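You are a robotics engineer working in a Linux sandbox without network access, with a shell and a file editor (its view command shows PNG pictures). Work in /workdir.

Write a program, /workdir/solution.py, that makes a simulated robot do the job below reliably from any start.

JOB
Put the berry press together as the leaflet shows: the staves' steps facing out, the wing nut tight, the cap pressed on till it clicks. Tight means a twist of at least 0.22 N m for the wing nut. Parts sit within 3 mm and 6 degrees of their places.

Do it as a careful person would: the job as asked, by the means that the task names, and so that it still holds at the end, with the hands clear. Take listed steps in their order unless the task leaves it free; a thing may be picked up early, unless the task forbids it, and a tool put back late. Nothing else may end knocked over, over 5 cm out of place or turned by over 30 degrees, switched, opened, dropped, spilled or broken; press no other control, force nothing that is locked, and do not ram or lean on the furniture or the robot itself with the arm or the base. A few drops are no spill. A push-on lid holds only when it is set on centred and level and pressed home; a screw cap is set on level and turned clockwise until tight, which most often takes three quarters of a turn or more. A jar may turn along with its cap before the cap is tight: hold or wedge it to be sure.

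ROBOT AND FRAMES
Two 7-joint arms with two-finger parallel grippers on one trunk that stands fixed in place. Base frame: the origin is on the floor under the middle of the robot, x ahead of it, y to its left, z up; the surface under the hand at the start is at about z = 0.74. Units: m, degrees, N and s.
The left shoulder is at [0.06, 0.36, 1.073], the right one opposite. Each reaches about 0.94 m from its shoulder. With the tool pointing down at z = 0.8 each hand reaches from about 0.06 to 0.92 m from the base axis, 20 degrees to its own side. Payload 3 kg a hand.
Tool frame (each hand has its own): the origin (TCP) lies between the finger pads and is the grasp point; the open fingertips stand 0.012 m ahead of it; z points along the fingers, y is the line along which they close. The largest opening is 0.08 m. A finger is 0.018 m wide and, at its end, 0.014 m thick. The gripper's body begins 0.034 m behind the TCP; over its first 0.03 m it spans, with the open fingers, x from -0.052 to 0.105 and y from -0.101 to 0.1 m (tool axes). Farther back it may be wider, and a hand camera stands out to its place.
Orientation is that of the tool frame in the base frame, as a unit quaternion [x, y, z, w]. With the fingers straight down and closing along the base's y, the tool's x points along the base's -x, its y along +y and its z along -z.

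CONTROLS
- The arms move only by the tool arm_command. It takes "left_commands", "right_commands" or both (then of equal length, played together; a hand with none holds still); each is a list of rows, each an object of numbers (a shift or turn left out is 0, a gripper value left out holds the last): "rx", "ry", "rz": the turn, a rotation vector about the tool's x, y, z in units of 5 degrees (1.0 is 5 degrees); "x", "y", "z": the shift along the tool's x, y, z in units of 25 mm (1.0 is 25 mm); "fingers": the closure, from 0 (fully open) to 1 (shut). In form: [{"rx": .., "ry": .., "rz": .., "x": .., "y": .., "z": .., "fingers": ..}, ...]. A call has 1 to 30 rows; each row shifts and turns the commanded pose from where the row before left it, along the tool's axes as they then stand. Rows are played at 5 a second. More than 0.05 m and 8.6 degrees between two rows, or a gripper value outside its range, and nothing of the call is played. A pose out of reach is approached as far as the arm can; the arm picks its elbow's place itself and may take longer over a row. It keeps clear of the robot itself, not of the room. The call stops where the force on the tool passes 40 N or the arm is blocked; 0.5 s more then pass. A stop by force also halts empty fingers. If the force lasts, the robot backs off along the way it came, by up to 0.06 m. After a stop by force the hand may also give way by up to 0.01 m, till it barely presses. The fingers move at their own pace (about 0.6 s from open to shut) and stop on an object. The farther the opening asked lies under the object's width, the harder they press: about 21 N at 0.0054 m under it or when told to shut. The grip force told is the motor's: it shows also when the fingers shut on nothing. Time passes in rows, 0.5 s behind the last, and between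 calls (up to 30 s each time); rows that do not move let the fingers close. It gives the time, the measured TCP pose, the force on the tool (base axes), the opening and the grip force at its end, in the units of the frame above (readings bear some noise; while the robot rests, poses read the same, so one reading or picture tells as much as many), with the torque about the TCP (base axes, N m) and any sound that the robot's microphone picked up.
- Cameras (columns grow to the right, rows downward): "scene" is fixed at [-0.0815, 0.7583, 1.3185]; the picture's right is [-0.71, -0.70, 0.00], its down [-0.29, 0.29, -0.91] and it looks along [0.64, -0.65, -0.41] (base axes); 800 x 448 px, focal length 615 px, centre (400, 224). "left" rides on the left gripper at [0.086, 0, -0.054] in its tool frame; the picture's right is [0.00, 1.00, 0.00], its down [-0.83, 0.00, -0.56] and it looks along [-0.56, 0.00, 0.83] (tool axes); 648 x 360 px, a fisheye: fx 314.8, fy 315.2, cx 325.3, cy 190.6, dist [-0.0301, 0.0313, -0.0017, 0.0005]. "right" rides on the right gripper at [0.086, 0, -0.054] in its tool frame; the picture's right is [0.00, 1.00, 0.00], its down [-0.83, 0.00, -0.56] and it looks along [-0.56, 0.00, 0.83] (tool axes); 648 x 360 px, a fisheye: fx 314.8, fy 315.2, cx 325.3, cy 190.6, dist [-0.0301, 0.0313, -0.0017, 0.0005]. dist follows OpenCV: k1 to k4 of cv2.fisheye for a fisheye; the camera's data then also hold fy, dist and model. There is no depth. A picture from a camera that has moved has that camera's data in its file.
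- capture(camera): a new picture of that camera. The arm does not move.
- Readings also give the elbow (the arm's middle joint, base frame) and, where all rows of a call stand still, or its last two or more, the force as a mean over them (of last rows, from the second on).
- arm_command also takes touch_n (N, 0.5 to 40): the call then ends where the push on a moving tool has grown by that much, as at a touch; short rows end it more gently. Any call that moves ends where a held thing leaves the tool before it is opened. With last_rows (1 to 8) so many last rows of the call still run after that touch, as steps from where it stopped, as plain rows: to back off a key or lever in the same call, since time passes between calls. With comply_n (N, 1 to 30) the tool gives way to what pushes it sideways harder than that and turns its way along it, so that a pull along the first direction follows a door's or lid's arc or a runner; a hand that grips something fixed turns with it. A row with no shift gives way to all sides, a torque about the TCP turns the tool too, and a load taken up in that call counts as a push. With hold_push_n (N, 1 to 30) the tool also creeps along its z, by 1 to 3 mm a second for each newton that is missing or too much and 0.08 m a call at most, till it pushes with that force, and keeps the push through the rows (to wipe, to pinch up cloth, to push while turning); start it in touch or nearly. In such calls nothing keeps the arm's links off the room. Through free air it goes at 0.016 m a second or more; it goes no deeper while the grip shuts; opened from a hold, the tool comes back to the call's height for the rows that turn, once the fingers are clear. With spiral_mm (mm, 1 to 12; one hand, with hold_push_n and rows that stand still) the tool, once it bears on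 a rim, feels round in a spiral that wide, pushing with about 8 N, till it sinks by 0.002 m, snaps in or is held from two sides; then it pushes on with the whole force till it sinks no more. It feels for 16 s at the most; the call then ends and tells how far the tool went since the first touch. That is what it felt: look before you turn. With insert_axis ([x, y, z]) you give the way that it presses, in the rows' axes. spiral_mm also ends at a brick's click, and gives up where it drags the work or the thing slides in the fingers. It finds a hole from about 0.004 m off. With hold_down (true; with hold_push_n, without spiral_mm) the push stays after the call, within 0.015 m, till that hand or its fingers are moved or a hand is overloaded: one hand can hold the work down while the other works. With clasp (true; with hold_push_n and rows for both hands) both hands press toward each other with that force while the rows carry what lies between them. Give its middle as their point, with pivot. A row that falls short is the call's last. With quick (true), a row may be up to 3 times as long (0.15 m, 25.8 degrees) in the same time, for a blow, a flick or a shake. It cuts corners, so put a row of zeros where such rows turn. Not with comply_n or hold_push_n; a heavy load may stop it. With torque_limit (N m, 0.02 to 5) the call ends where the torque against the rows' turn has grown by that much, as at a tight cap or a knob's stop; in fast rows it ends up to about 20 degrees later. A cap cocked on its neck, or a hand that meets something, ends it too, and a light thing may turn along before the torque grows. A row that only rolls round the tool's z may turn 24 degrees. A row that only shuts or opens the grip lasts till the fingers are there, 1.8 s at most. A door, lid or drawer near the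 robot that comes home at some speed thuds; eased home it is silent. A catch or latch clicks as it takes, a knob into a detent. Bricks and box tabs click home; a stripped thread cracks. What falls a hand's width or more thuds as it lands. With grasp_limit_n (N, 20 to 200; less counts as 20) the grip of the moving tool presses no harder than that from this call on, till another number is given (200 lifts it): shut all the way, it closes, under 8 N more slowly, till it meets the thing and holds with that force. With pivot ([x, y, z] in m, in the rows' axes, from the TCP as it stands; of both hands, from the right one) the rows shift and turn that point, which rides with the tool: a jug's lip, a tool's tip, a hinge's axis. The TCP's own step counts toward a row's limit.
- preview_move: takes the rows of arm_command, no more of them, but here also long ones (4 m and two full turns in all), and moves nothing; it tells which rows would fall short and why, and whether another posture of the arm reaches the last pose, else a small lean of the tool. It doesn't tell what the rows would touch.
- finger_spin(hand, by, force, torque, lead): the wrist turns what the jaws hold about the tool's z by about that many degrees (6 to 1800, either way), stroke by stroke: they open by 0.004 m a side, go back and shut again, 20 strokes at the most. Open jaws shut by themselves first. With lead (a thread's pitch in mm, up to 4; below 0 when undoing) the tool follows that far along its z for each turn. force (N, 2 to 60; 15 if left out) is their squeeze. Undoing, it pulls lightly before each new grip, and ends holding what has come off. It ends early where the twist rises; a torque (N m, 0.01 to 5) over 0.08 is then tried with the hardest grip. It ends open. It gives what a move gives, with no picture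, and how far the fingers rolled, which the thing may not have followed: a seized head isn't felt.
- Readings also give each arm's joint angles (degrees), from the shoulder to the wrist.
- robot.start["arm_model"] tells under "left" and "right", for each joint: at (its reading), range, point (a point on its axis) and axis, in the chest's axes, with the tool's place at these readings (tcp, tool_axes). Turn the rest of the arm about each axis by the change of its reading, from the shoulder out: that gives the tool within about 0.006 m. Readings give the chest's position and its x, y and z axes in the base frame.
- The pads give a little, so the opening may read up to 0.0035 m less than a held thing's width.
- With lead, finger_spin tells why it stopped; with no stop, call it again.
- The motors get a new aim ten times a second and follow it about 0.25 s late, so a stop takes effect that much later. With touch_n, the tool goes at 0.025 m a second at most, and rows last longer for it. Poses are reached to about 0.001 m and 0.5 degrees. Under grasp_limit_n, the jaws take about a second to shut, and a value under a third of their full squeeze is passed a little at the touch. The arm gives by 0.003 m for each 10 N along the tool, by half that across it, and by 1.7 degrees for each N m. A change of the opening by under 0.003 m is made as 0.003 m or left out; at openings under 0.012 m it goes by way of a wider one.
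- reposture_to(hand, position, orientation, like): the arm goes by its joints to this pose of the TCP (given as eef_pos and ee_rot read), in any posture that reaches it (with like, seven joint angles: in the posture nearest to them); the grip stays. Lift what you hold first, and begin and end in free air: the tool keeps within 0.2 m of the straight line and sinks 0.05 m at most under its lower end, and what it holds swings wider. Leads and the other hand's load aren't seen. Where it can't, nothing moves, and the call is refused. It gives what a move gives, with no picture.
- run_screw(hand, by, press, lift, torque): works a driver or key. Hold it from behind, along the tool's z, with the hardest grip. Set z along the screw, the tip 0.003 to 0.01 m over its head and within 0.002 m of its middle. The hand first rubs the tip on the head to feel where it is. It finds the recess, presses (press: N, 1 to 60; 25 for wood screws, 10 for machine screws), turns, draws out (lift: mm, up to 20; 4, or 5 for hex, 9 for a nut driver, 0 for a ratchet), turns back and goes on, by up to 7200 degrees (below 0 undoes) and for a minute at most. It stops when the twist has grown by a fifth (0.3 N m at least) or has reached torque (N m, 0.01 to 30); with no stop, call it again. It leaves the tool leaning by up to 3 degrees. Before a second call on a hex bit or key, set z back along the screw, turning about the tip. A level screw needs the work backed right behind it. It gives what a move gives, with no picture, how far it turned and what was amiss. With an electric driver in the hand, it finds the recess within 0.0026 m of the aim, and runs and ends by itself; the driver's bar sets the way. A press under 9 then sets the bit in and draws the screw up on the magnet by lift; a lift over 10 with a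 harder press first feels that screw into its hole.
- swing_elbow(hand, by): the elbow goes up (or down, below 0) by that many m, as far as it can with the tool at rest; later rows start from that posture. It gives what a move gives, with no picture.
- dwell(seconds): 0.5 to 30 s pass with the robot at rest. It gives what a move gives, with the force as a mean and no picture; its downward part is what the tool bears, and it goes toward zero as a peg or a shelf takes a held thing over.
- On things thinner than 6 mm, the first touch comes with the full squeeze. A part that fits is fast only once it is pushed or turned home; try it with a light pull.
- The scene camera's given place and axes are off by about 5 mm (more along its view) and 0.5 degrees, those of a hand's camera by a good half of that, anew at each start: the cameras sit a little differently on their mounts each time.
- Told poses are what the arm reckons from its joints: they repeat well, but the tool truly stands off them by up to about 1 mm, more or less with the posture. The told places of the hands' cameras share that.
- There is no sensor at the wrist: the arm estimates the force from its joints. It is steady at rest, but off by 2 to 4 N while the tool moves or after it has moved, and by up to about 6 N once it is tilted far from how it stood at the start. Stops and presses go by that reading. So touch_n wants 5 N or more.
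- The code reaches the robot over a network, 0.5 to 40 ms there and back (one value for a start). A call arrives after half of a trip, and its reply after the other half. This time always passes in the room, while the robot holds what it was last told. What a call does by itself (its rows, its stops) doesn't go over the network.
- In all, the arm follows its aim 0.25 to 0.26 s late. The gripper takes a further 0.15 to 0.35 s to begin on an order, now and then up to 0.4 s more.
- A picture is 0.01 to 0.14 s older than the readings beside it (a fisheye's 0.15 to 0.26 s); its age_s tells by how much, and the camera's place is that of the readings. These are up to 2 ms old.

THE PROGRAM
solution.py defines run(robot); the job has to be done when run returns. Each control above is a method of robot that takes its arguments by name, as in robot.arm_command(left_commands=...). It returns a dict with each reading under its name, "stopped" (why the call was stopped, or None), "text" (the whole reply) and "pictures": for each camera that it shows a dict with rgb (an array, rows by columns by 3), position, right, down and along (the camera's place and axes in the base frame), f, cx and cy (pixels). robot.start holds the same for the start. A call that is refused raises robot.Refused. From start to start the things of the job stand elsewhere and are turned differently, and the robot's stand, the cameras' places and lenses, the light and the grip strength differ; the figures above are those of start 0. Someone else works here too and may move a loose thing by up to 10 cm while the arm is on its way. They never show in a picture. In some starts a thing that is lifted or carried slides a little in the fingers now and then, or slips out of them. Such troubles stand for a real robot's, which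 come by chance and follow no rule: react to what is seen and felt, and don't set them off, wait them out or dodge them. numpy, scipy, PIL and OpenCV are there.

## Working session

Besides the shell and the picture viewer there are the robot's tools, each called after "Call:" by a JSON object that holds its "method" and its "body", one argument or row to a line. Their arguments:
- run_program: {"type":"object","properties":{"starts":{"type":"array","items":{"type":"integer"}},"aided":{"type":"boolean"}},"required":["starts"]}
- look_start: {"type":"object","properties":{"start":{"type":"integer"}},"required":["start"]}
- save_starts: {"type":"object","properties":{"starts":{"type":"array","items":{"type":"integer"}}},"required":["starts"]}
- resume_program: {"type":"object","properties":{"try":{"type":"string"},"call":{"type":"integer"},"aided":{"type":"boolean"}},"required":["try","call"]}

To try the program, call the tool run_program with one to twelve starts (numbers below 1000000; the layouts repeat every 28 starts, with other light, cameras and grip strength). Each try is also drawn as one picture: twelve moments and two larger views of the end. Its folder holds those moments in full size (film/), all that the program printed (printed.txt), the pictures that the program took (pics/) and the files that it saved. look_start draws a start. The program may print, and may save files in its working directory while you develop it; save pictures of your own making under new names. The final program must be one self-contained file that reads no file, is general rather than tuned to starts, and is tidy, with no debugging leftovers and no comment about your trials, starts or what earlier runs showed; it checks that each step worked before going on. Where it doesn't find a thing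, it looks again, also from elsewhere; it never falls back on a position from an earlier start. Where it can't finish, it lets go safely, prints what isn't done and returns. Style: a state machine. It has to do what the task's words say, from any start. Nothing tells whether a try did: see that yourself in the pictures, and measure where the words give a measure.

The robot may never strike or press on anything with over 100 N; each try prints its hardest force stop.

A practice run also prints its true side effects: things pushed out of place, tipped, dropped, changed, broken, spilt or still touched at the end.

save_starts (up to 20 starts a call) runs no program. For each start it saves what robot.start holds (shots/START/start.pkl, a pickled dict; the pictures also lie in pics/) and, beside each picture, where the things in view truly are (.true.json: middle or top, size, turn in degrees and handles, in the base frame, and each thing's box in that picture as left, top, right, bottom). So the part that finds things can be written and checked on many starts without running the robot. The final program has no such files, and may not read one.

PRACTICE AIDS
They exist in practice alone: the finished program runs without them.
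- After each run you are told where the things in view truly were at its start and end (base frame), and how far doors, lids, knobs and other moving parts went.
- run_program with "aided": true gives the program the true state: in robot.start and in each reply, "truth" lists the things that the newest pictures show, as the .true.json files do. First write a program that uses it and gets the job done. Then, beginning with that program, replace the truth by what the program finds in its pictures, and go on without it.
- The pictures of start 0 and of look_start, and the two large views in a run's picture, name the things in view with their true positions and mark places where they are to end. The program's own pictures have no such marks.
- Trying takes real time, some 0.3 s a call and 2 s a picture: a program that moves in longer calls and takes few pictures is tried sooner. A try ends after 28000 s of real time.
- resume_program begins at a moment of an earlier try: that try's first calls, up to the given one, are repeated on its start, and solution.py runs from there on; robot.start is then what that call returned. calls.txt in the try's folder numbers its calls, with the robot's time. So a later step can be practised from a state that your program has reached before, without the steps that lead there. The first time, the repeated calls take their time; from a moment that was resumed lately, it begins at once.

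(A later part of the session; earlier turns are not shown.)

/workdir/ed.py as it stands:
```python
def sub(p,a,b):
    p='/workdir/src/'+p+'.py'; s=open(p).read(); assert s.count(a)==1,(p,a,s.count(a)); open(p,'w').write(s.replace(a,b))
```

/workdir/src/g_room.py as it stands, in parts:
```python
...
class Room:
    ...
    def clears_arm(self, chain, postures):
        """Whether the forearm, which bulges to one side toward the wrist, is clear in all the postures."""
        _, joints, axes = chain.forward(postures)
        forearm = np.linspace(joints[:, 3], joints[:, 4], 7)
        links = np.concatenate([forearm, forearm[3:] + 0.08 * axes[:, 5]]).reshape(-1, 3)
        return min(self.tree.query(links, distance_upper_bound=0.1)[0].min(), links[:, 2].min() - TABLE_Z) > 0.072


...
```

```bash
cd /workdir; cat t35.py; echo ------; cat t32.py; echo -----; cat t34.py; echo ----; cat src/c_chain.py; cat build.sh; cat ed.py
```

```text
exec(open('t16.py').read().split("if __name__")[0])
c=[c for c in cases('029_start57') if c.n==439][0]; t=Thing(STAVE,c.trip['where']); O=[x for x in things_of(c) if norm(x.middle-t.middle)>1e-4]; v=view_of(c)
G=[Thing(STAVE,pose(t.middle,turn('z',y))@pose(-t.middle)@t.where) for y in range(0,360,15)]
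for R in (REACHES,(9,6,*REACHES),(14,10,*REACHES)):
    t0=time.time(); s=best_fit(G,[v],O,ON_BENCH,reaches=R); print(R,s.agreement,score(c,s),time.time()-t0)
J=stock('029_start57',7); s=min(J.loose,key=lambda x:norm(x.middle-t.middle)); V=nearest_views(s.middle,J.views); print(len(V),s.middle,yaw_of(s.where),s.agreement,s.evidence)
tt=true_thing(c,STAVE,t.middle); b=best_fit([tt],V,without(J.things,s),ON_BENCH); print(b.agreement,b.evidence)
ims=[]
for v in V[:6]:
    im=draw(v,[s],without(J.things,s)); p=v.project(s.middle).astype(int); y0=int(np.clip(p[1]-70,0,360-140)); x0=int(np.clip(p[0]-70,0,648-140)); ims.append(cv2.resize(im[y0:y0+140,x0:x0+140],None,fx=2,fy=2))
Image.fromarray(np.hstack(ims)).save('o.png')
------
exec(open('lib.py').read())
from rec import rec
run=sys.argv[1]; R=rec(run); st=R[0][2]
W=sorted(glob.glob(f'runs/{run}/world_*.pkl'))
for n,(name,kw,r) in enumerate(R):
    if 'block' not in (r.get('stopped') or ''): continue
    h='left' if 'left_commands' in kw else 'right'; ch=Chain(st['arm_model'][h],pose(st['chest position'],np.transpose(st['chest axes'])))
    K=[Thing(KIND[a],w) for x in pickle.load(open([w for w in W if int(w[-7:-4])<n][-1],'rb')) for a,w in x]
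    q=np.array(r[h+'_joint angles']); T,P,A=(v[0] for v in ch.forward(q[None]))
    z=A[4]*np.sign(A[4]@(P[4]-P[3])); y=A[5]; x=np.cross(y,z); F=pose(P[5],np.array([x,y,z]).T)
    fa=np.linspace(P[3],P[4],7); links=np.concatenate([fa,fa[3:]+.08*y]); d=[(cKDTree(apply(t.where,t.kind.cloud)).query(links)[0].min(),t.kind.name) for t in K]
    print(n,h,q.astype(int),'spindle in link5',apply(inverse(F),K[0].where[:3,3]+.1824*UP)*1000,f'{min(d)[0]*1000:.0f}',min(d)[1],'wrist',P[5]*1000,'tcp',T[:3,3]*1000,'axis',y)
-----
exec(open('t33.py').read().rsplit("if __name__",1)[0])
J=world(sys.argv[1],int(sys.argv[2])); t0=time.time()
for i in range(int(sys.argv[3])): print(step(J),f'c{J.trip.cost:.1f}',round(time.time()-t0),flush=True)
----


# ---------------------------------------------------------------- arm kinematics

DOWN = np.diag([-1.0, 1.0, -1.0])
HOME_JOINTS = np.array([0.0, 10.0, 0.0, 105.0, 0.0, 65.0, 0.0])


def tool_axes(yaw, lean=0.0):
    """Fingers down, the camera on the side away from the yaw's direction. A lean above 0 raises the camera."""
    return turn("z", yaw) @ turn("y", lean) @ DOWN


def spin_between(start, ends):
    """The turn about the vertical (degrees) in the way from one pose to others."""
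    change = ends[..., :3, :3] @ start[:3, :3].T
    return np.degrees(np.arctan2(change[..., 1, 0] - change[..., 0, 1], change[..., 0, 0] + change[..., 1, 1]))


def path_between(start, end, winding=0, count=None, step=0.045, degrees=8.0):
    """Poses on the straight way to the end; winding adds whole turns about the vertical."""
    spin = spin_between(start, end) + 360 * winding
    rest = Rotation.from_matrix(turn("z", -spin) @ end[:3, :3] @ start[:3, :3].T).as_rotvec()
    if count is None:
        angle = np.hypot(spin, np.degrees(norm(rest)))
        count = int(np.ceil(max(1, norm(end[:3, 3] - start[:3, 3]) / step, angle / degrees)))
    share = np.arange(1, count + 1)[:, None] / count
    poses = np.tile(np.eye(4), (count, 1, 1))
    poses[:, :3, 3] = start[:3, 3] + share * (end[:3, 3] - start[:3, 3])
    poses[:, :3, :3] = turn("z", share * spin) @ Rotation.from_rotvec(share * rest).as_matrix() @ start[:3, :3]
    return poses


def rolling(start, end, first_yaw, last_yaw, pace):
    """Poses of the upright tool from one point and yaw to another, at so many degrees each."""
    count = int(abs(last_yaw - first_yaw) / pace) + 2
    points, yaws = np.linspace(start, end, count), np.linspace(first_yaw, last_yaw, count)
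    return [pose(point, tool_axes(yaw)) for point, yaw in zip(points, yaws)]


class Chain:
    """One arm's joints. All methods take whole batches of postures (degrees)."""

    def __init__(self, model, chest):
        self.at, self.limits = np.array(model["at"]), np.array(model["range"])
        self.points = apply(chest, model["point"])
        self.axes = unit(np.array(model["axis"])) @ chest[:3, :3].T
        self.tool = chest @ pose(model["tcp"], Rotation.from_matrix(np.transpose(model["tool_axes"])).as_matrix())
        self.skews = np.cross(np.eye(3), self.axes[:, None])
        self.shoulder = self.points[0]
        tools, _, axes = self.forward(HOME_JOINTS[None])
        self.home_tool, self.roll_sign = tools[0], np.sign(axes[0, 6, 2])

    def forward(self, joints):
        """The tool's poses, and each joint's point and axis."""
        angles = np.radians(joints - self.at)[:, :, None, None]
        turns = np.eye(3) + np.sin(angles) * self.skews + (1 - np.cos(angles)) * (self.skews @ self.skews)
        carried = np.tile(np.eye(4), (len(joints), 1, 1))
        points, axes = np.empty((2, len(joints), 7, 3))
        for k in range(7):
            rotation = carried[:, :3, :3]
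            points[:, k], axes[:, k] = rotation @ self.points[k] + carried[:, :3, 3], rotation @ self.axes[k]
            carried[:, :3, :3] = rotation @ turns[:, k]
            carried[:, :3, 3] = points[:, k] - carried[:, :3, :3] @ self.points[k]
        return carried @ self.tool, points, axes

    def step(self, joints, targets, pull=None):
        """The least change of the joints toward the targets, which is how the arm itself follows its aim."""
        tools, points, axes = self.forward(joints)
        jacobian = np.concatenate([np.cross(axes, tools[:, None, :3, 3] - points), 0.3 * axes], 2)
        turning = Rotation.from_matrix(targets[:, :3, :3] @ tools[:, :3, :3].transpose(0, 2, 1)).as_rotvec()
        error = np.concatenate([targets[:, :3, 3] - tools[:, :3, 3], 0.3 * turning], 1)
        solver = jacobian @ np.linalg.inv(jacobian.transpose(0, 2, 1) @ jacobian + 1e-5 * np.eye(6))
        change = np.degrees((solver @ error[:, :, None])[:, :, 0])
        if pull is not None:
            change += pull - (solver @ jacobian.transpose(0, 2, 1) @ pull[:, :, None])[:, :, 0]
        change *= np.minimum(1, 20 / (abs(change).max(1, keepdims=True) + 1e-9))
        return joints + change, norm(error)

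    def follow(self, joints, paths):
        """The postures along each path, and by how much each misses its pose."""
        postures, misses = [], []
        for targets in paths.transpose(1, 0, 2, 3):
            for _ in range(3):
                joints, miss = self.step(joints, targets)
            postures.append(joints)
            misses.append(miss)
        return np.stack(postures, 1), np.stack(misses, 1)

    def reach(self, targets):
        """For each target, the posture with the elbow up, and by how much it misses."""
        joints = np.tile(HOME_JOINTS, (len(targets), 1))
        joints[:, 6] += self.roll_sign * spin_between(self.home_tool, targets)
        for _ in range(14):
            joints, miss = self.step(joints, targets, -0.4 * joints * (np.arange(7) == 2))
        middle = self.limits[6].mean()
        joints[:, 6] = middle + wrap(joints[:, 6] - middle)
        return joints, miss

    def winding(self, joints, start, end):
        """The whole turns to add on the way between two poses so that the wrist rolls within its range."""
        roll = self.reach(end[None])[0][0, 6] - joints[6]
        return round((self.roll_sign * roll - spin_between(start, end)) / 360)

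    def slack(self, joints):
        """How many degrees each posture keeps from the joints' limits and from a stretched elbow."""
        low, high = self.limits[:, 0] + (5, 5, 5, 28, 5, 10, 18), self.limits[:, 1] - (5, 5, 5, 3, 5, 10, 18)
        return np.minimum(joints - low, high - joints).min(-1)

    def strain(self, targets, rise=0.0):
        """How awkward each pose is to reach, and to rise from; inf where it can't be done."""
        if rise:
            return np.maximum(self.strain(targets), self.strain(raised(targets, rise)))
        joints, miss = self.reach(targets)
        slack, tilt = self.slack(joints), np.degrees(np.arccos(np.clip(-targets[:, 2, 2], -1, 1)))
        cost = (np.maximum(0, 22 - slack) / 12) ** 2 + tilt / 30 + (tilt / 40) ** 2 + (joints[:, 2] / 40) ** 2
        cost += ((joints[:, 6] - self.limits[6].mean()) / 200) ** 2 + 0.5 * (abs(joints[:, 5]) < 15)
        own_side = targets[:, 1, 3] * np.sign(self.shoulder[1]) > -0.2
        return np.where((miss < MM) & (slack > 2) & own_side, cost, np.inf)

#!/bin/bash
# usage: build.sh [dev]
cd /workdir
python - "$1" <<'P'
import glob,sys,ast
s="\n\n\n".join(open(f).read().strip("\n") for f in sorted(glob.glob("src/*.py")))+"\n"
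if sys.argv[1]=="dev": s='import os; os.environ["OPENBLAS_NUM_THREADS"]="1"\n'+s+open("devwrap.py").read()
ast.parse(s); open("solution.py","w").write(s)
P
def sub(p,a,b):
    p='/workdir/src/'+p+'.py'; s=open(p).read(); assert s.count(a)==1,(p,a,s.count(a)); open(p,'w').write(s.replace(a,b))
```

```bash
cd /workdir; cat src/a_head.py src/h_plan.py
```

```text
"""Puts the berry press together as its leaflet shows.

The hand cameras are calibrated on the press's base, and every part is found by fitting its shape to the pictures.
A state machine takes the parts in the leaflet's order: find, pick, carry, fit, check.
"""
import itertools
import re

import cv2
import numpy as np
from scipy import ndimage
from scipy.spatial import cKDTree
from scipy.spatial.transform import Rotation

MM = 0.001
TABLE_Z = 0.74
UP = np.array([0.0, 0.0, 1.0])


# ---------------------------------------------------------------- poses (4 x 4 matrices)

def turn(axis, degrees):
    return Rotation.from_euler(axis, degrees, degrees=True).as_matrix()


def pose(position=(0, 0, 0), axes=None):
    matrix = np.eye(4)
    matrix[:3, 3] = position
    if axes is not None:
        matrix[:3, :3] = axes
    return matrix


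def flat_pose(x, y, z, yaw=0.0):
    return pose((x, y, z), turn("z", yaw))


def twist(six):
    """The pose for a shift (m) and a rotation vector (rad)."""
    return pose(six[:3], Rotation.from_rotvec(six[3:]).as_matrix())


def inverse(matrix):
    axes = matrix[:3, :3].T
    return pose(-axes @ matrix[:3, 3], axes)


def apply(matrix, points):
    return np.asarray(points, float) @ matrix[:3, :3].T + matrix[:3, 3]


def apply_each(matrices, points):
    return points @ matrices[:, :3, :3].transpose(0, 2, 1) + matrices[:, None, :3, 3]


def shifted(matrix, shift):
    return pose(matrix[:3, 3] + shift, matrix[:3, :3])


def raised(matrices, rise):
    matrices = matrices.copy()
    matrices[..., 2, 3] += rise
    return matrices


def heading(degrees):
    return turn("z", degrees)[:, 0]


def yaw_of(matrix):
    return float(np.degrees(np.arctan2(matrix[1, 0], matrix[0, 0])))


def tilt_of(matrix):
    return float(np.degrees(np.arccos(np.clip(matrix[2, 2], -1, 1))))


def angle_between(a, b):
    return float(np.degrees(np.arccos(np.clip((np.trace(a[:3, :3].T @ b[:3, :3]) - 1) / 2, -1, 1))))


def wrap(degrees, period=360.0):
    return (degrees + period / 2) % period - period / 2


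def norm(vectors):
    return np.linalg.norm(vectors, axis=-1)


def unit(vectors):
    return vectors / (norm(vectors)[..., None] + 1e-12)


# ---------------------------------------------------------------- grips, and where each part belongs

LEANS = (0, -6, 6, -12, 12, -18, 18, -24, 24, -35, 35, -45, 45)
CANTS = (0, -7, 7)
ALL_ROUND = range(-180, 180, 10)
LIFT = 0.12


class Grip:
    """A way to hold a part: the tool's pose in the part's frame, and the width between the pads.

    The tool may come canted to one side; the part then rocks into line as the fingers close.
    """

    def __init__(self, tool, width, cost=0.0, cant=0.0):
        self.tool, self.width, self.cost, self.cant = tool, width, cost, pose(axes=turn("x", cant))
        self.opening = min(width + 18 * MM, FULL_OPENING) if width else 0.0


def grips(point, width, yaws=(0,), leans=LEANS, cost=0.0, cants=(0,)):
    return [Grip(pose(np.array(point) * MM, tool_axes(yaw, lean)), width * MM, cost + abs(cant) / 3, cant)
            for yaw, lean, cant in itertools.product(yaws, leans, cants)]


def stave_grips(height, leans, cost, cants=(0,)):
    """Across the stave's width and across its thickness, which is less over the step."""
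    middle, thickness = (0, 11) if height < 74 else (-1.75, 7.5)
    return (grips((middle, 0, height), 34, (0, 180), leans, cost, cants)
            + grips((middle, 0, height), thickness, (90, 270), leans, cost + 0.7, cants))


# The grips from all round are for parts that have fallen over.
GRIPS = {
    RING: [grip for yaw in (90, 270) for lean in (*LEANS, -40, 40, -50, 50)
           for grip in grips(heading(yaw) * np.sign(lean) * 2 + (55.5, 0, 21.5), 18, [yaw], [lean])]
    + grips((55.5, 0, 4), 18, (90, 270), (-130, 130, 180), 2.0),
    STAVE: stave_grips(92, LEANS, 0.0, CANTS) + stave_grips(98, LEANS, 1.0, CANTS)
    + stave_grips(62, ALL_ROUND, 1.0, (0, -12, 12))
    + [grip for height in (12, 30, 47, 90) for grip in stave_grips(height, ALL_ROUND, 2.0)],
    HOOP: grips((77, 0, 13), 14) + grips((77, 0, 13), 14, [180], cost=1.5)
    + [grip for wall in (45, 90, 135)
       for grip in grips(heading(wall) * 61 + 13 * UP, 3, (wall + 90, wall - 90), cost=2.0)],
    PLATE: grips((0, 0, 54), 32) + grips((0, 0, 42), 32, leans=ALL_ROUND, cost=2.0),
    SPACER: grips((0, 0, 25), 48) + grips((0, 0, 13), 48, leans=ALL_ROUND, cost=2.0),
    WASHER: grips((0, 0, 13), 38, leans=[0]) + grips((0, 0, 5), 38, cost=0.5),
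    NUT: grips((0, 0, 16), 31.6, cants=CANTS) + grips((0, 0, 16), 31.6, (-30, -15, 15, 30), cost=1.5, cants=CANTS)
    + grips((0, 0, 13), 68, [90], ALL_ROUND, 2.0) + grips((0, 0, 10), 31.6, leans=ALL_ROUND, cost=2.5),
    CAP: grips((0, 0, 14), 22) + grips((0, 0, 8), 22, leans=ALL_ROUND, cost=2.0)}

# Heights over the bench (mm): where a part ends, the top of what it goes onto, and how far it may slide down by itself.
SPINDLE_TOP = 182.4
SEATS = {RING: (35, 43, 4.5), STAVE: (39, 59, 14.5), HOOP: (112, 134, 3), PLATE: (43, SPINDLE_TOP, 57),
         SPACER: (95, SPINDLE_TOP, 34), WASHER: (143, SPINDLE_TOP, 4), NUT: (162, SPINDLE_TOP, 1.5),
         CAP: (175, SPINDLE_TOP, 1)}

# From how many degrees off a way to rest a part surely settles into it.
SETTLES = {RING: 70, STAVE: 0, HOOP: 45, PLATE: 50, SPACER: 30, WASHER: 45, NUT: 30, CAP: 20}


def same_poses(kind):
    """The turns that leave a part as it is."""
    spins = [flat_pose(0, 0, 0, 360 * k / kind.fold) for k in range(kind.fold)]
    return np.array(spins + [kind.half_turn("x") @ spin for spin in spins if kind.reversible])


class Goal:
    """Poses that a part may be put at, each at a cost. It is lined up at hover over one, let go between the drops."""

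    def __init__(self, poses, costs, hover, drops, on_press):
        self.poses, self.costs = np.array(poses), np.array(costs, float)
        self.hover, self.drops, self.on_press = hover, drops, on_press


def seat_goal(kind, base, seated):
    height, entry, drop = np.array(SEATS[kind]) * MM
    if kind is STAVE:
        sockets = seated[0].where @ same_poses(RING) @ pose((55.5 * MM, 0, 4 * MM))
        poses = [socket for socket in sockets
                 if all(norm(thing.where[:3, 3] - socket[:3, 3]) > 0.02 for thing in seated[1:])]
    else:
        height += sum(thing.kind is kind for thing in seated) * kind.shape.corners[:, 2].max()
        yaws = np.arange(0, 360, 10 if kind is NUT else 360 / kind.fold) + (90 if kind is HOOP else 0)
        poses = [base.where @ flat_pose(0, 0, height, yaw) for yaw in yaws]
    return Goal(poses, [0] * len(poses), entry + 7 * MM - height, (min(drop, 1.5 * MM), drop), True)


def built_press(base):
    """Every part at its place, in the leaflet's order."""
    seated = []
    for kind in LEAFLET_ORDER:
        seated.append(Thing(kind, seat_goal(kind, base, seated).poses[0]))
    return seated


def last_step(kind):
    return len(LEAFLET_ORDER) - LEAFLET_ORDER[::-1].index(kind)


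def ways_to_set_down(kind):
    """Orientations to let a part go in, each with a cost that grows with how far from upright it comes to rest."""
    for tilt, spin in [(0, 0), *itertools.product(range(10, 181, 10), range(0, 360, 90))]:
        axes = turn("y", tilt) @ turn("z", spin)
        for rest in kind.rests:
            fall = min(tilt_of(axes @ twin[:3, :3].T @ rest.T) for twin in same_poses(kind))
            if fall < SETTLES[kind] + 5:
                yield axes, tilt_of(rest) / 8 + fall / 15
                break


def handiness(kind, spots, room):
    """How handy each spot would be for a part: with room round it, and well within reach."""
    free = room.tree.query(spots)[0] - kind.shape.radius
    return 6 * np.minimum(free, 0.1) - 2 * abs(spots[:, 0] - 0.53) - 4 * np.maximum(abs(spots[:, 1]) - 0.45, 0), free


def bench_goal(kind, near, base, room):
    """Free places on the bench from which a part can be taken with a better grip."""
    grid = itertools.product(np.arange(-0.3, -0.04, 0.025), np.arange(-0.5, 0.51, 0.025), [0.02])
    spots = apply(base.where, list(grid))
    merit, free = handiness(kind, spots, room)
    merit -= 0.5 * norm(spots - near) + 9 * (free < 0.02)
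    ways, poses, costs = list(ways_to_set_down(kind)), [], []
    for _ in range(3):
        spot = spots[merit.argmax()]
        merit -= norm(spots - spot) < 0.12
        for (axes, cost), yaw in itertools.product(ways, range(0, 360, 30)):
            poses.append(kind.resting(turn("z", yaw) @ axes, *spot[:2]))
            costs.append(cost)
    return Goal(poses, costs, 15 * MM, (MM, MM if kind is STAVE else 6 * MM), False)


# ---------------------------------------------------------------- choosing a grip and a goal

def cheapest(costs, extra):
    """The least of cost + extra(index), and its index. The extra is worked out only where it can matter."""
    best = (np.inf, None)
    for k in np.argsort(costs):
        if costs[k] >= best[0]:
            break
        best = min(best, (costs[k] + extra(k), k), key=lambda pair: pair[0])
    return best


def crowding(gap, tightest=TIGHTEST):
    return 3 * np.exp((TIGHTEST - gap) / (3 * MM)) if gap >= tightest else np.inf


def pointing_down(tools):
    return (tools[..., 2, 2] < -0.45) & (abs(tools[..., 2, 1]) < 0.6)


def pick_crowding(room, arm, tool, opening, tightest=TIGHTEST):
    """The cost of the little room that the hand has on its way down to a pose."""
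    gap = room.clearance(tool[None], opening)[0]
    if gap >= tightest:
        gap = min(gap, room.clearance(column(tool, np.arange(0.015, 0.16, 0.02)), opening).min())
    if gap >= tightest and room.clears_arm(arm.chain, arm.chain.reach(tool[None])[0]):
        return crowding(gap, tightest)
    return np.inf


def release_rise(room, tool, opening, goal, tightest=TIGHTEST):
    """How far over its goal a part has to be let go for the hand to stay clear, and the cost of that place."""
    least, most = goal.drops
    if room.clearance(raised(tool, most)[None], opening)[0] < tightest:
        return most, np.inf
    rises = np.unique(np.maximum(most - np.array([0, 1, 2, 3, 4.5, 6, 9, 13, 20, 30]) * MM, least))[::-1]
    above = room.clearance(column(tool, most + np.arange(0.008, 0.16, 0.018)), opening).min()
    gaps = np.minimum.accumulate(np.minimum(above, room.clearance(column(tool, rises), opening)))
    costs = [crowding(gap, tightest) + (rise - least) / max(most, 10 * MM) for gap, rise in zip(gaps, rises)]
    return rises[gaps >= min(gaps[0] - 0.1 * MM, TIGHTEST)][-1], min(costs)


def best_place(arm, room, grip, goal):
    """The cost and the index of the best of the goal's poses for a part in this grip."""
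    tools, costs = goal.poses @ grip.tool, np.full(len(goal.poses), np.inf)
    possible = pointing_down(tools) & (Room([]).clearance(raised(tools, goal.drops[1]), grip.opening) > TIGHTEST)
    if possible.any():
        costs[possible] = arm.chain.strain(tools[possible], max(goal.hover + 0.02, LIFT)) + goal.costs[possible]
    return cheapest(costs, lambda k: release_rise(room, tools[k], grip.opening, goal)[1])


def ways_to_pick(arms, thing, room, worth):
    """Costs, arms, grips and the tool's poses for taking a thing, the likeliest first, while under worth()."""
    twins, holds, trials = thing.where @ same_poses(thing.kind), GRIPS[thing.kind], []
    wanted = twins @ np.array([grip.tool @ grip.cant for grip in holds])[:, None]
    tips = np.array([hand_boxes(grip.opening)[0, 1:] for grip in holds])
    lifts = np.maximum(0, TABLE_Z + 1.7 * MM + (abs(wanted[..., 2, :3]) * tips).sum(2) - wanted[..., 2, 3])
    picks, possible = raised(wanted, lifts), pointing_down(wanted) & (lifts < 12 * MM)
    for arm in arms if possible.any() else ():
        strains = np.full(possible.shape, np.inf)
        strains[possible] = arm.chain.strain(picks[possible], LIFT)
        trials += [(strain + grip.cost, arm, grip, tools) for strain, grip, tools in zip(strains, holds, picks)]
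    for costs, arm, grip, tools in sorted(trials, key=lambda trial: trial[0].min()):
        if costs.min() >= worth():
            break
        cost, twin = cheapest(costs, lambda k: pick_crowding(room, arm, tools[k], grip.opening))
        if twin is not None:
            yield cost, arm, Grip(inverse(twins[twin]) @ tools[twin] @ grip.cant.T, grip.width), tools[twin]


def hardness(arms, thing, everything):
    """The cost of the easiest way to take a thing."""
    costs = [np.inf]
    for cost, *_ in ways_to_pick(arms, thing, Room(everything), lambda: min(costs)):
        costs.append(cost)
    return min(costs)


class Trip:
    """One part's way: the arm, its grip, the tool's pose to pick it, the goal and the pose chosen there.

    Without a goal, the part is dragged to that pose. Hold is the grip's pose as it was last seen.
    """

    def __init__(self, cost, thing, arm, grip, pick, goal, target):
        self.cost, self.thing, self.arm, self.grip = cost, thing, arm, grip
        self.pick, self.goal, self.target, self.hold = pick, goal, target, grip.tool
        self.ends = (pick, target @ grip.tool)

    def is_like(self, other):
        """Whether the same hand begins or ends both trips alike."""
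        return self.arm is other.arm and any(angle_between(a, b) < 10 and norm((a - b)[:3, 3]) < 10 * MM
                                             for a, b in zip(self.ends, other.ends))

    @property
    def load(self):
        return Thing(self.thing.kind, inverse(self.grip.tool))

    @property
    def over_target(self):
        return raised(self.target @ self.grip.tool, self.goal.hover)


def trips(arms, thing, goal, everything, count):
    """The best few ways to take a thing to a goal."""
    others, found = Room(without(everything, thing)), []
    for cost, arm, grip, pick in ways_to_pick(arms, thing, Room(everything),
                                              lambda: found[count - 1].cost if len(found) >= count else np.inf):
        place_cost, target = best_place(arm, others, grip, goal)
        if target is not None:
            found.append(Trip(cost + place_cost, thing, arm, grip, pick, goal, goal.poses[target]))
            found.sort(key=lambda trip: trip.cost)
    return found


def clear_slides(thing, room):
    """Shifts along the bench that take a thing past all others, each with its gain in handiness; the best first."""
    def is_clear(shift):
        return room.gap_to(shifted(thing.where, shift), inner, np.arange(len(room.points))) > 0

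    inner, shifts = thing.kind.shape.bounds + np.array([[2], [-2]]) * MM, []
    for direction in range(0, 360, 15):
        way = [heading(direction) * length for length in np.arange(0.01, 0.26, 0.01)]
        shifts += list(itertools.takewhile(is_clear, way))[2::3]
    gains = handiness(thing.kind, thing.middle + np.array([(0, 0, 0), *shifts]), room)[0]
    return [(gains[k + 1] - gains[0], shifts[k]) for k in np.argsort(-gains[1:])]


def spots_on_top(thing):
    """Points just over a thing's top to drag it by, each with a cost. Pressed beyond its foot, it would tip."""
    skin, cloud = apply(thing.where, thing.kind.skin), apply(thing.where, thing.kind.cloud)
    tops = skin[thing.kind.skin_normals @ thing.where[2, :3] > 0.6]
    foot, around = cloud[cloud[:, 2] < cloud[:, 2].min() + 1.5 * MM], np.array([heading(yaw) for yaw in ALL_ROUND]).T
    for x, y, _ in tops[np.argsort(norm(tops - thing.middle))[::len(tops) // 14 + 1]]:
        point = np.array([x, y, cloud[norm(cloud[:, :2] - (x, y)) < 17 * MM, 2].max() + 4 * MM])
        tips = ((foot - point) @ around).max(0).min() < 2 * MM
        yield point, (point[2] - TABLE_Z) / 0.02 + norm(point - thing.middle) / 0.03 + 4 * tips


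def fingertips_at(point):
    """Poses of the tool with the lowest corner of its shut fingertips at a point."""
    for yaw, lean, cant in itertools.product(range(0, 360, 20), range(-45, 46, 15), range(-24, 25, 12)):
        axes = tool_axes(yaw, lean) @ turn("x", cant)
        yield pose(point - axes @ np.r_[(-9, -14) * np.sign(axes[2, :2].round(3)), 12] * MM, axes)


def drags(arms, thing, everything):
    """Ways to drag a thing that can't be gripped where it lies, two for each spot on it; if it can be, to a grip."""
    def frees(shift):
        moved = Thing(thing.kind, shifted(thing.where, shift))
        return hardness(arms, moved, [moved, *without(everything, thing)]) < np.inf

    def starts(point):
        tools = np.array(list(fingertips_at(point)))
        trials = [(strain, arm, tool) for arm in arms for strain, tool in zip(arm.chain.strain(tools, LIFT), tools)]
        for strain, arm, tool in sorted(trials, key=lambda trial: trial[0]):
            if strain < np.inf and pick_crowding(room, arm, tool, 0.0) < np.inf:
                yield strain, arm, tool

    def ways(point, cost, slides):
        for strain, arm, tool in itertools.islice(starts(point), 12):
            ends = np.array([shifted(tool, shift) for _, shift in slides])
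            for (gain, shift), end, end_strain in zip(slides, ends, arm.chain.strain(ends, LIFT)):
                if (end_strain < np.inf and pick_crowding(others, arm, end, 0.0) < np.inf
                        and others.clearance(path_between(tool, end, step=0.015), 0.0).min() > TIGHTEST):
                    grip = Grip(inverse(thing.where) @ tool, 0.0)
                    yield Trip(cost + strain - 8 * gain, thing, arm, grip, tool, None, shifted(thing.where, shift))
                    break

    room, others = Room(everything), Room(without(everything, thing))
    slides, found = clear_slides(thing, others), []
    for chosen in ([slide for slide in slides if frees(slide[1])], [slide for slide in slides if slide[0] > 0.03]):
        for point, cost in spots_on_top(thing) if chosen and not found else ():
            found += itertools.islice(ways(point, cost, chosen), 2)
    return found
```

```bash
cd /workdir; cp -r src src_030; python - <<'P'
from ed import sub
sub('g_room','''which bulges to one side toward the wrist,''','''which bulges inward toward the wrist,''')
sub('g_room','''forearm[3:] + 0.08 * axes[:, 5]]''','''forearm[3:] - np.copysign(0.08, chain.shoulder[1]) * axes[:, 5]]''')
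P
grep -n "copysign" src/g_room.py | awk '{print length($0)}'; ./build.sh dev; (timeout 550 python t34.py 030_start68 40 3 > o1.txt 2>&1 &  timeout 550 python t34.py 029_start64 40 2 > o2.txt 2>&1; wait); cat o1.txt o2.txt
```

```text
124
sta-DRAG:l l19 [-30.  52.] c3.7 19
soc:r w18 l40 z21 c8.2 c8.2 21
sta-STAGE90:l w34 l70 z30 c16.8 c16.8 27
was-DRAG:r l19 [-16. -58.] c0.1 40
soc:r w18 l40 z21 c8.3 c8.3 43
```

```bash
cd /workdir; cat src/i_arm.py src/j_job.py | head -420
```

```text
# ---------------------------------------------------------------- moving an arm

ROW_KEYS = ("x", "y", "z", "rx", "ry", "rz")
MOST_ROWS = 30
TOUCH_N = 8


class Mishap(Exception):
    """A step didn't go as planned."""


class Slip(Mishap):
    """The fingers lost what they held."""


class Arm:
    """One arm with its camera. Aim is the pose that it was last told to take."""

    def __init__(self, robot, side):
        self.robot, self.side, self.reading = robot, side, robot.start
        chest = pose(robot.start["chest position"], np.transpose(robot.start["chest axes"]))
        self.chain, self.camera = Chain(robot.start["arm_model"][side], chest), Camera()
        self.sign = np.sign(self.chain.shoulder[1])
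        self.home = pose((0.36, 0.42 * self.sign, 1.12), DOWN)
        self.home_joints = self.chain.reach(self.home[None])[0][0]
        self.aim, self.holding = self.tool, False

    @property
    def tool(self):
        axes = Rotation.from_quat(self.reading[f"{self.side}_ee_rot"]).as_matrix()
        return pose(self.reading[f"{self.side}_eef_pos"], axes)

    @property
    def joints(self):
        return np.array(self.reading[f"{self.side}_joint angles"])

    @property
    def opening(self):
        return self.reading[f"{self.side}_opening"]

    def look(self):
        picture = self.robot.capture(camera=self.side)["pictures"][self.side]
        return View(picture, self.camera, self.tool, self.opening)

    def play(self, poses, opening=None, rest=0, **stop_at):
        """Takes the tool through the poses and rests some rows. Returns whether it was stopped as asked."""
        rows = []
        for where in poses:
            for part_way in path_between(self.aim, where, step=0.049, degrees=8.4):
                step = inverse(self.aim) @ part_way
                shift, spin = step[:3, 3].round(4), Rotation.from_matrix(step[:3, :3]).as_rotvec(degrees=True).round(2)
                self.aim = self.aim @ twist(np.r_[shift, np.radians(spin)])
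                rows.append(dict(zip(ROW_KEYS, np.r_[shift / (25 * MM), spin / 5].tolist())))
        rows += [{"x": 0.0} for _ in range(rest)]
        if opening is not None:
            rows[0]["fingers"] = float(1 - opening / FULL_OPENING)
        aim = self.aim
        for first in range(0, len(rows), MOST_ROWS):
            self.aim = self.tool
            self.reading = self.robot.arm_command(**{f"{self.side}_commands": rows[first:first + MOST_ROWS]}, **stop_at)
            self.aim, why = self.tool, self.reading["stopped"]
            if why and "left the tool" in why:
                self.holding = False
                raise Slip("the part slipped out of the fingers")
            if why and ("blocked" in why or not stop_at):
                raise Mishap(why)
            if why:
                return True
        if not stop_at and (norm(self.tool[:3, 3] - aim[:3, 3]) > 10 * MM or angle_between(self.tool, aim) > 4):
            raise Mishap("the arm fell short of its aim")
        self.aim = aim
        return False

    def set_fingers(self, opening):
        self.play([], opening, rest=1)
        self.holding = self.holding and opening == 0

    def settle(self):
        """After a stop the aim is known only roughly; a free tool shows where it is."""
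        if norm(self.tool[:3, 3] - self.aim[:3, 3]) > MM or angle_between(self.tool, self.aim) > 0.5:
            self.aim = self.tool

    def travel(self, end, room, opening, load=None, over=0.0):
        """Goes by a clear way to a place over the end pose; empty fingers take the opening once they are lifted."""
        self.settle()
        route = find_route(self.chain, self.joints, self.tool, end, room, max(opening, self.opening), load, over)
        if route is None:
            raise Mishap("there is no clear way")
        self.play(route[0], rest=2)
        self.settle()
        if load is None and abs(self.opening - opening) > 3 * MM:
            self.set_fingers(opening)

    def rise(self, height):
        self.play(path_between(self.aim, raised(self.aim, height), step=0.02), rest=2)

    def feel_down(self, end, step=0.02):
        """Lines up over the end pose and goes down to it or to a touch. Returns by how much it stopped short."""
        over = raised(end, max(0.0, self.aim[2, 3] - end[2, 3]))
        poses = np.concatenate([path_between(self.aim, over, step=0.01, degrees=3), over[None],
                                path_between(over, end, step=step)])
        self.play(poses, rest=2, touch_n=TOUCH_N)
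        return self.tool[2, 3] - end[2, 3]

    def drag(self, shift):
        """Presses on what lies just under the fingertips, slides it along by the shift and lifts off."""
        self.feel_down(raised(self.aim, -10 * MM), step=1.5 * MM)
        pressed = raised(self.aim, -1.5 * MM)
        self.play([pressed, *path_between(pressed, shifted(pressed, shift), step=6 * MM)], rest=1)
        self.back_off(0.0, 50 * MM)

    def back_off(self, inward, upward):
        """Draws the hand toward the shoulder and up, as far as nothing is in the way."""
        shift = inward * unit((self.chain.shoulder - self.aim[:3, 3]) * (1, 1, 0)) + upward * UP
        self.play(path_between(self.aim, shifted(self.aim, shift), step=0.02), rest=2, touch_n=2 * TOUCH_N)
        self.aim = self.tool

    def twist(self, poses, torque):
        """Rolls through the poses. Returns whether what the fingers hold stalled them, or they slid off it."""
        try:
            return self.play(poses, torque_limit=torque)
        except Slip:
            return True

    def park(self, room):
        """Goes home, clear of the bench, and brings the elbow back up."""
        if norm(self.tool[:3, 3] - self.home[:3, 3]) > 0.01:
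            self.travel(self.home, room, FULL_OPENING)
        if abs(self.joints - self.home_joints).max() > 15:
            self.reading = self.robot.reposture_to(
                hand=self.side, position=self.home[:3, 3].tolist(),
                orientation=Rotation.from_matrix(DOWN).as_quat().tolist(), like=self.home_joints.tolist())
            self.aim = self.home

    def within_reach(self, where):
        """The pose, drawn toward the shoulder as far as it has to be."""
        toward = unit((self.chain.shoulder - where[:3, 3]) * (1, 1, 0))
        poses = np.array([shifted(where, toward * way) for way in np.arange(0, 0.3, 0.02)])
        return poses[np.argmax(self.chain.strain(poses) < 4)]

    def yaw_near(self, yaw):
        """The upright tool's yaw, within half a turn of the given one."""
        return yaw + wrap(spin_between(pose(axes=DOWN), self.tool) - yaw)

    def middle_yaw(self, point):
        """The yaw of the tool at a point that leaves the wrist free to roll either way."""
        yaws = np.arange(-180, 180, 5)
        joints = self.chain.reach(np.array([pose(point, tool_axes(yaw)) for yaw in yaws]))[0]
        return yaws[abs(joints[:, 6] - self.chain.limits[6].mean()).argmin()]

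# ---------------------------------------------------------------- judging what a view shows

IN_HAND = spread((0.4, 0.8, 1.5), (0.2, 0.7, 2))
ROCKED = spread((0.4, 0.8, 1.5), (2, 0.7, 2))
SWUNG = spread((1.5, 0.8, 3), (0.2, 5, 2))
NEARLY_FIXED = spread((1.5, 1.5, 1), (0, 0, 1))
ON_SPINDLE = spread((0.3, 0.3, 2), (0, 0, 8))
IN_SEAT = spread((1, 1, 2), (1.5, 1.5, 3))


def in_hand(load, view, others):
    """The held part as the view shows it. A view can't tell a shift along its rays, so the plainest slide is taken."""
    frame = flat_pose(*view.tool[:3, 3], yaw_of(view.tool))
    local = inverse(frame) @ view.tool @ load.where

    def fitted(freedom, downward=(0,), swings=(0,), rocks=((0, 0),)):
        slides = [pose((0, 0, -z * MM), turn("y", swing) @ turn("xz", rock))
                  for z, swing, rock in itertools.product(downward, swings, rocks)]
        return best_fit([Thing(load.kind, frame @ slide @ local) for slide in slides], [view], others, freedom, frame)

    plain = fitted(IN_HAND)
    held = unless_beaten(plain, fitted(IN_HAND, (-4, 0, 4, 8, 12)))
    if load.kind is NUT or (load.kind is STAVE and abs(local[1, 1]) > 0.7):  # these can rock between the pads
        held = unless_beaten(held, fitted(ROCKED, (0, 4, 8), rocks=((0, -8), (0, 8), (-5, 0), (5, 0))))
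    if plain.agreement < 0.5:
        held = unless_beaten(held, fitted(SWUNG, (-8, -3, 2, 7, 13), range(-30, 31, 10)))
    return held


def is_hidden(thing, view, others):
    """Whether the others hide much of what the view would show of a thing."""
    return rate(thing, [view], others).shown <= 0.7 * rate(thing, [view], []).shown


def is_near(thing, where):
    """Whether a thing is at that pose, or at one that looks the same."""
    twins = where @ same_poses(thing.kind)
    return (norm(thing.middle - apply(where, thing.kind.shape.middle)) < 4 * MM
            and min(angle_between(thing.where, twin) for twin in twins) < (6 if thing.kind in (RING, STAVE, HOOP) else 14))


def is_seated(thing, views, others):
    """Whether the views show the part where it is thought to sit, and not stuck higher up."""
    higher = [Thing(thing.kind, raised(thing.where, rise * MM)) for rise in (5, 11, 18)]
    seen = unless_beaten(best_fit([thing], views, others, IN_SEAT), best_fit(higher, views, others, IN_SEAT))
    return seen.agreement > DOUBTED and is_near(seen, thing.where)


def bench_views(arm, turns):
    """Poses from which to see the arm's half of the bench; each further turn looks from elsewhere."""
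    spots = ((0.50, 0.44, 10), (0.72, 0.48, 0), (0.82, 0.32, -10), (0.68, 0.18, 0), (0.50, 0.16, 10))
    yaw, back = ((0, 0), (-80, 0.06), (-160, 0.12))[turns % 3]
    return [pose((x - back, arm.sign * y, 1.04), tool_axes(arm.sign * yaw, 0 if yaw else lean)) for x, y, lean in spots]


def press_views(arm, base, turns):
    """Poses from which to see the press from all sides."""
    sides = ((40, 0, 0.05, 0.99), (-30, -15, 0.12, 1.0), (-100, 0, 0.05, 1.02), (-170, 0, 0.05, 0.99))
    yaws = [arm.sign * (yaw + 25 * (turns % 3)) for yaw, *_ in sides]
    return [pose(base.where[:3, 3] * (1, 1, 0) - heading(yaw) * back + height * UP, tool_axes(yaw, lean))
            for yaw, (_, lean, back, height) in zip(yaws, sides)]


# ---------------------------------------------------------------- the job

MOST_MISHAPS = 25
MOST_TRIPS = 45
MOST_STROKES = 40
HARD = 7.0
VIEWING = 75 * MM
WELL_IN = 14 * MM
TRIES = np.array([(0, 0), (0, 0), (2, 0), (-2, 0), (0, 2), (0, -2), (4, 0), (-4, 0)]) * MM
PITCH = 2 * MM
NUT_TIGHT_Z = TABLE_Z + 151 * MM
NEARLY_DOWN = 4 * MM
WINGS, WING_SPAN = 13 * MM * UP, 68 * MM
TWIST_NM = 0.45


class Job:
    """The state machine. Each state is a method that returns the next one; a mishap leads to recover."""

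    def __init__(self, robot):
        self.robot = robot
        self.arms = [Arm(robot, "left"), Arm(robot, "right")]
        self.arm, self.base, self.trip = self.arms[0], None, None
        self.fixed, self.seated, self.loose = [], [], []
        self.views, self.doubts, self.tried, self.hardness = [], [], [], {}
        self.mishaps = self.trips = self.searches = self.misses = self.strokes = 0
        self.stalled = self.tight = self.clicked = False

    def run(self):
        state = self.locate
        while state:
            try:
                state = state()
            except (Mishap, self.robot.Refused) as mishap:
                print(f"{state.__name__}: {mishap}")
                self.mishaps += 1
                if self.mishaps < MOST_MISHAPS:
                    state = self.recover
                else:
                    state = self.finish if self.mishaps < MOST_MISHAPS + 2 else None
        undone = [f"{kind.name} not on" for kind in self.wanting]
        undone += ["wing nut not tight"] * (not self.tight) + ["cap not clicked home"] * (not self.clicked)
        print("NOT DONE: " + ", ".join(undone) if undone else "The press is together.")

    # ------------------------------------------------------------ what is known

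    @property
    def things(self):
        return [*self.fixed, *self.seated, *self.loose]

    @property
    def room(self):
        return Room(self.things)

    @property
    def wanting(self):
        """The parts still to go on, in the leaflet's order."""
        kinds = list(LEAFLET_ORDER)
        for thing in self.seated:
            kinds.remove(thing.kind)
        return kinds

    @property
    def choices(self):
        """How many ways to weigh for a trip: more of them while nothing gets onto the press."""
        return 6 + 2 * len(self.tried)

    def engage(self, arm):
        """Makes an arm the one at work, with the other out of its way."""
        for other in without(self.arms, arm):
            self.arm = other
            other.park(self.room)
        self.arm = arm
        if abs(arm.joints[2]) > 35:
            arm.park(self.room)

    def look_from(self, arm, poses):
        self.engage(arm)
        views, room = [], self.room
        for where in map(arm.within_reach, poses):
            if find_route(arm.chain, arm.joints, arm.tool, where, room, FULL_OPENING):
                arm.travel(where, room, FULL_OPENING)
                views.append(arm.look())
        if not views:
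            raise Mishap("there is no place to look from")
        return views

    def hull(self, height):
        """What the views show over the bench as far as the arms reach, besides the known things."""
        x, y = self.base.where[:2, 3]
        return Hull(self.views, self.things, (x - 0.445, y - 0.72, TABLE_Z), (1.03, y + 0.72, TABLE_Z + height))

    def doubt(self, thing):
        """Calls for a new survey, unless one has found the thing at this place after the same doubt."""
        if all(norm(thing.middle - place) > 8 * MM for place in self.doubts):
            self.doubts.append(thing.middle)
            raise Mishap(f"the {thing.kind.name} isn't seen where it was")

    # ------------------------------------------------------------ states: finding things

    def locate(self):
        """Finds the press's base and the leaflet, and calibrates both cameras on the base."""
        wide = [self.look_from(arm, bench_views(arm, self.mishaps)) for arm in self.arms]
        middle = [views[-1] for views in wide]
        hull = Hull(middle, [], (0.45, -0.35, TABLE_Z), (0.95, 0.35, TABLE_Z + 0.06))
        found = find(BASE, 1, hull, middle, [], believed=0.25)
        if not found:
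            raise Mishap("the base isn't seen")
        base, close = found[0], {}
        for arm, views in zip(self.arms[::-1], wide[::-1]):
            close[arm] = self.look_from(arm, press_views(arm, found[0], self.mishaps))[::-1] + views[-2:]
            base = calibrate(arm.camera, base, close[arm])
        views = [view for views in close.values() for view in views]
        twins = [fit(Thing(BASE, base.where @ flat_pose(0, 0, 0, yaw)), views[:4], [], ON_BENCH)
                 for yaw in range(0, 360, 15)]
        base = max(twins, key=lambda twin: rate(twin, views, []).evidence)
        where, _ = [calibrate(arm.camera, base, close[arm]).where for arm in self.arms]
        base = best_fit([Thing(BASE, raised(where, TABLE_Z - where[2, 3]))], views, [], ON_BENCH)
        if base.agreement < DOUBTED:
            raise Mishap("the base isn't seen clearly")
        self.views = views + [view for views in wide for view in views[:-2]]
        leaflet = find_leaflet(base, nearest_views(apply(base.where, (0.2, 0.03, 0.03)), self.views, 8))
        self.base, self.fixed = base, [base, leaflet, Thing(WALLS, base.where)]
        return self.take_stock

    def survey(self):
        """Looks at the whole bench anew."""
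        self.views = []
        for arm in (self.arm, *without(self.arms, self.arm)):
            poses = press_views(arm, self.base, self.searches)[::-1] + bench_views(arm, self.searches)[::-1]
            self.views += self.look_from(arm, poses)
        return self.take_stock

    def take_stock(self):
        """Checks the seated parts that nothing holds down yet, and finds all loose things in the views."""
        self.loose = []
        for thing in self.seated[1:] if self.seated and self.seated[-1].kind is STAVE else self.seated[-1:]:
            if not is_seated(thing, nearest_views(thing.middle, self.views, 5), without(self.things, thing)):
                self.seated.remove(thing)
        self.loose = find(RACK, 1, self.hull(0.03), self.views, self.things)
        hull = self.hull(0.21)
        sought = sorted(self.wanting, key=lambda kind: -kind.shape.area) + [RACK] * (not self.loose)
        for resting, kind in itertools.product((True, False), dict.fromkeys(sought)):
            if kind in sought and kind is not RACK:
                for thing in find(kind, sought.count(kind), hull, self.views, self.things, resting):
                    sought.remove(kind)
                    self.enter(thing)
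        built = built_press(self.base)
        self.hardness = {thing: hardness(self.arms, thing, [thing, *self.fixed, *built[:last_step(thing.kind)]])
                         for thing in self.loose if thing.kind in GRIPS}
        self.searches = self.searches + 1 if sought else 0
        if self.searches % 3:
            raise Mishap("not seen: " + ", ".join(kind.name for kind in sought))
        return self.choose

    def enter(self, thing):
        """Notes a thing that was found: as seated if it is the next part and at a seat, else as loose."""
        if thing.kind in self.wanting[:1]:
            for seat in seat_goal(thing.kind, self.base, self.seated).poses:
                if thing.kind is NUT:
                    seat[2, 3] = np.clip(thing.where[2, 3], NUT_TIGHT_Z, seat[2, 3])
                if is_near(thing, seat):
                    return self.seated.append(Thing(thing.kind, seat))
        self.loose.append(thing)

    # ------------------------------------------------------------ states: one part's trip

    def errands(self, kind):
        """Pairs of a thing and a way to deal with it, the most pressing first.

        A thing that the growing press would shut in goes first. One that can't go straight on is set down for a better
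        grip, or else dragged into the open, or else its neighbours are moved away.
        """
        def ways(thing):
            gaps = {other: norm(thing.middle - other.middle) for other in without(movable, thing)}
            standing = thing.kind is STAVE and thing.upright
            return ([(thing, self.to_press)] * (thing in due) + [(thing, self.to_bench)]
                    + [(thing, self.dragged)] * (not standing)
                    + [(other, self.to_bench) for other in sorted(gaps, key=gaps.get) if gaps[other] < 0.17])

        movable = sorted((thing for thing in self.loose if thing in self.hardness), key=self.hardness.get, reverse=True)
        due = [thing for thing in movable if thing.kind is kind]
        pressing = [thing for thing in movable if self.hardness[thing] > HARD or (thing in due and not thing.upright)]
        return dict.fromkeys(itertools.chain(*map(ways, pressing), [(thing, self.to_press) for thing in due],
                                             *map(ways, due), [(thing, self.dragged) for thing in due]))

    def bench_goal(self, thing):
        return bench_goal(thing.kind, thing.middle, self.base, Room(without(self.things, thing)))

    def to_press(self, thing):
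        return trips(self.arms, thing, seat_goal(thing.kind, self.base, self.seated), self.things, self.choices)

    def to_bench(self, thing):
        return trips(self.arms, thing, self.bench_goal(thing), self.things, self.choices)

    def dragged(self, thing):
        return drags(self.arms, thing, self.things)

    def is_passable(self, trip, from_home=True):
        """Whether the arm has a way to the part, and on to the goal."""
        arm, grip, others = trip.arm, trip.grip, Room(without(self.things, trip.thing))
        joints, start = (arm.home_joints, arm.home) if from_home else (arm.joints, arm.tool)
        there = find_route(arm.chain, joints, start, trip.pick, self.room, FULL_OPENING, over=VIEWING, slack=2)
        if not there:
            return False
        if not trip.goal:
```

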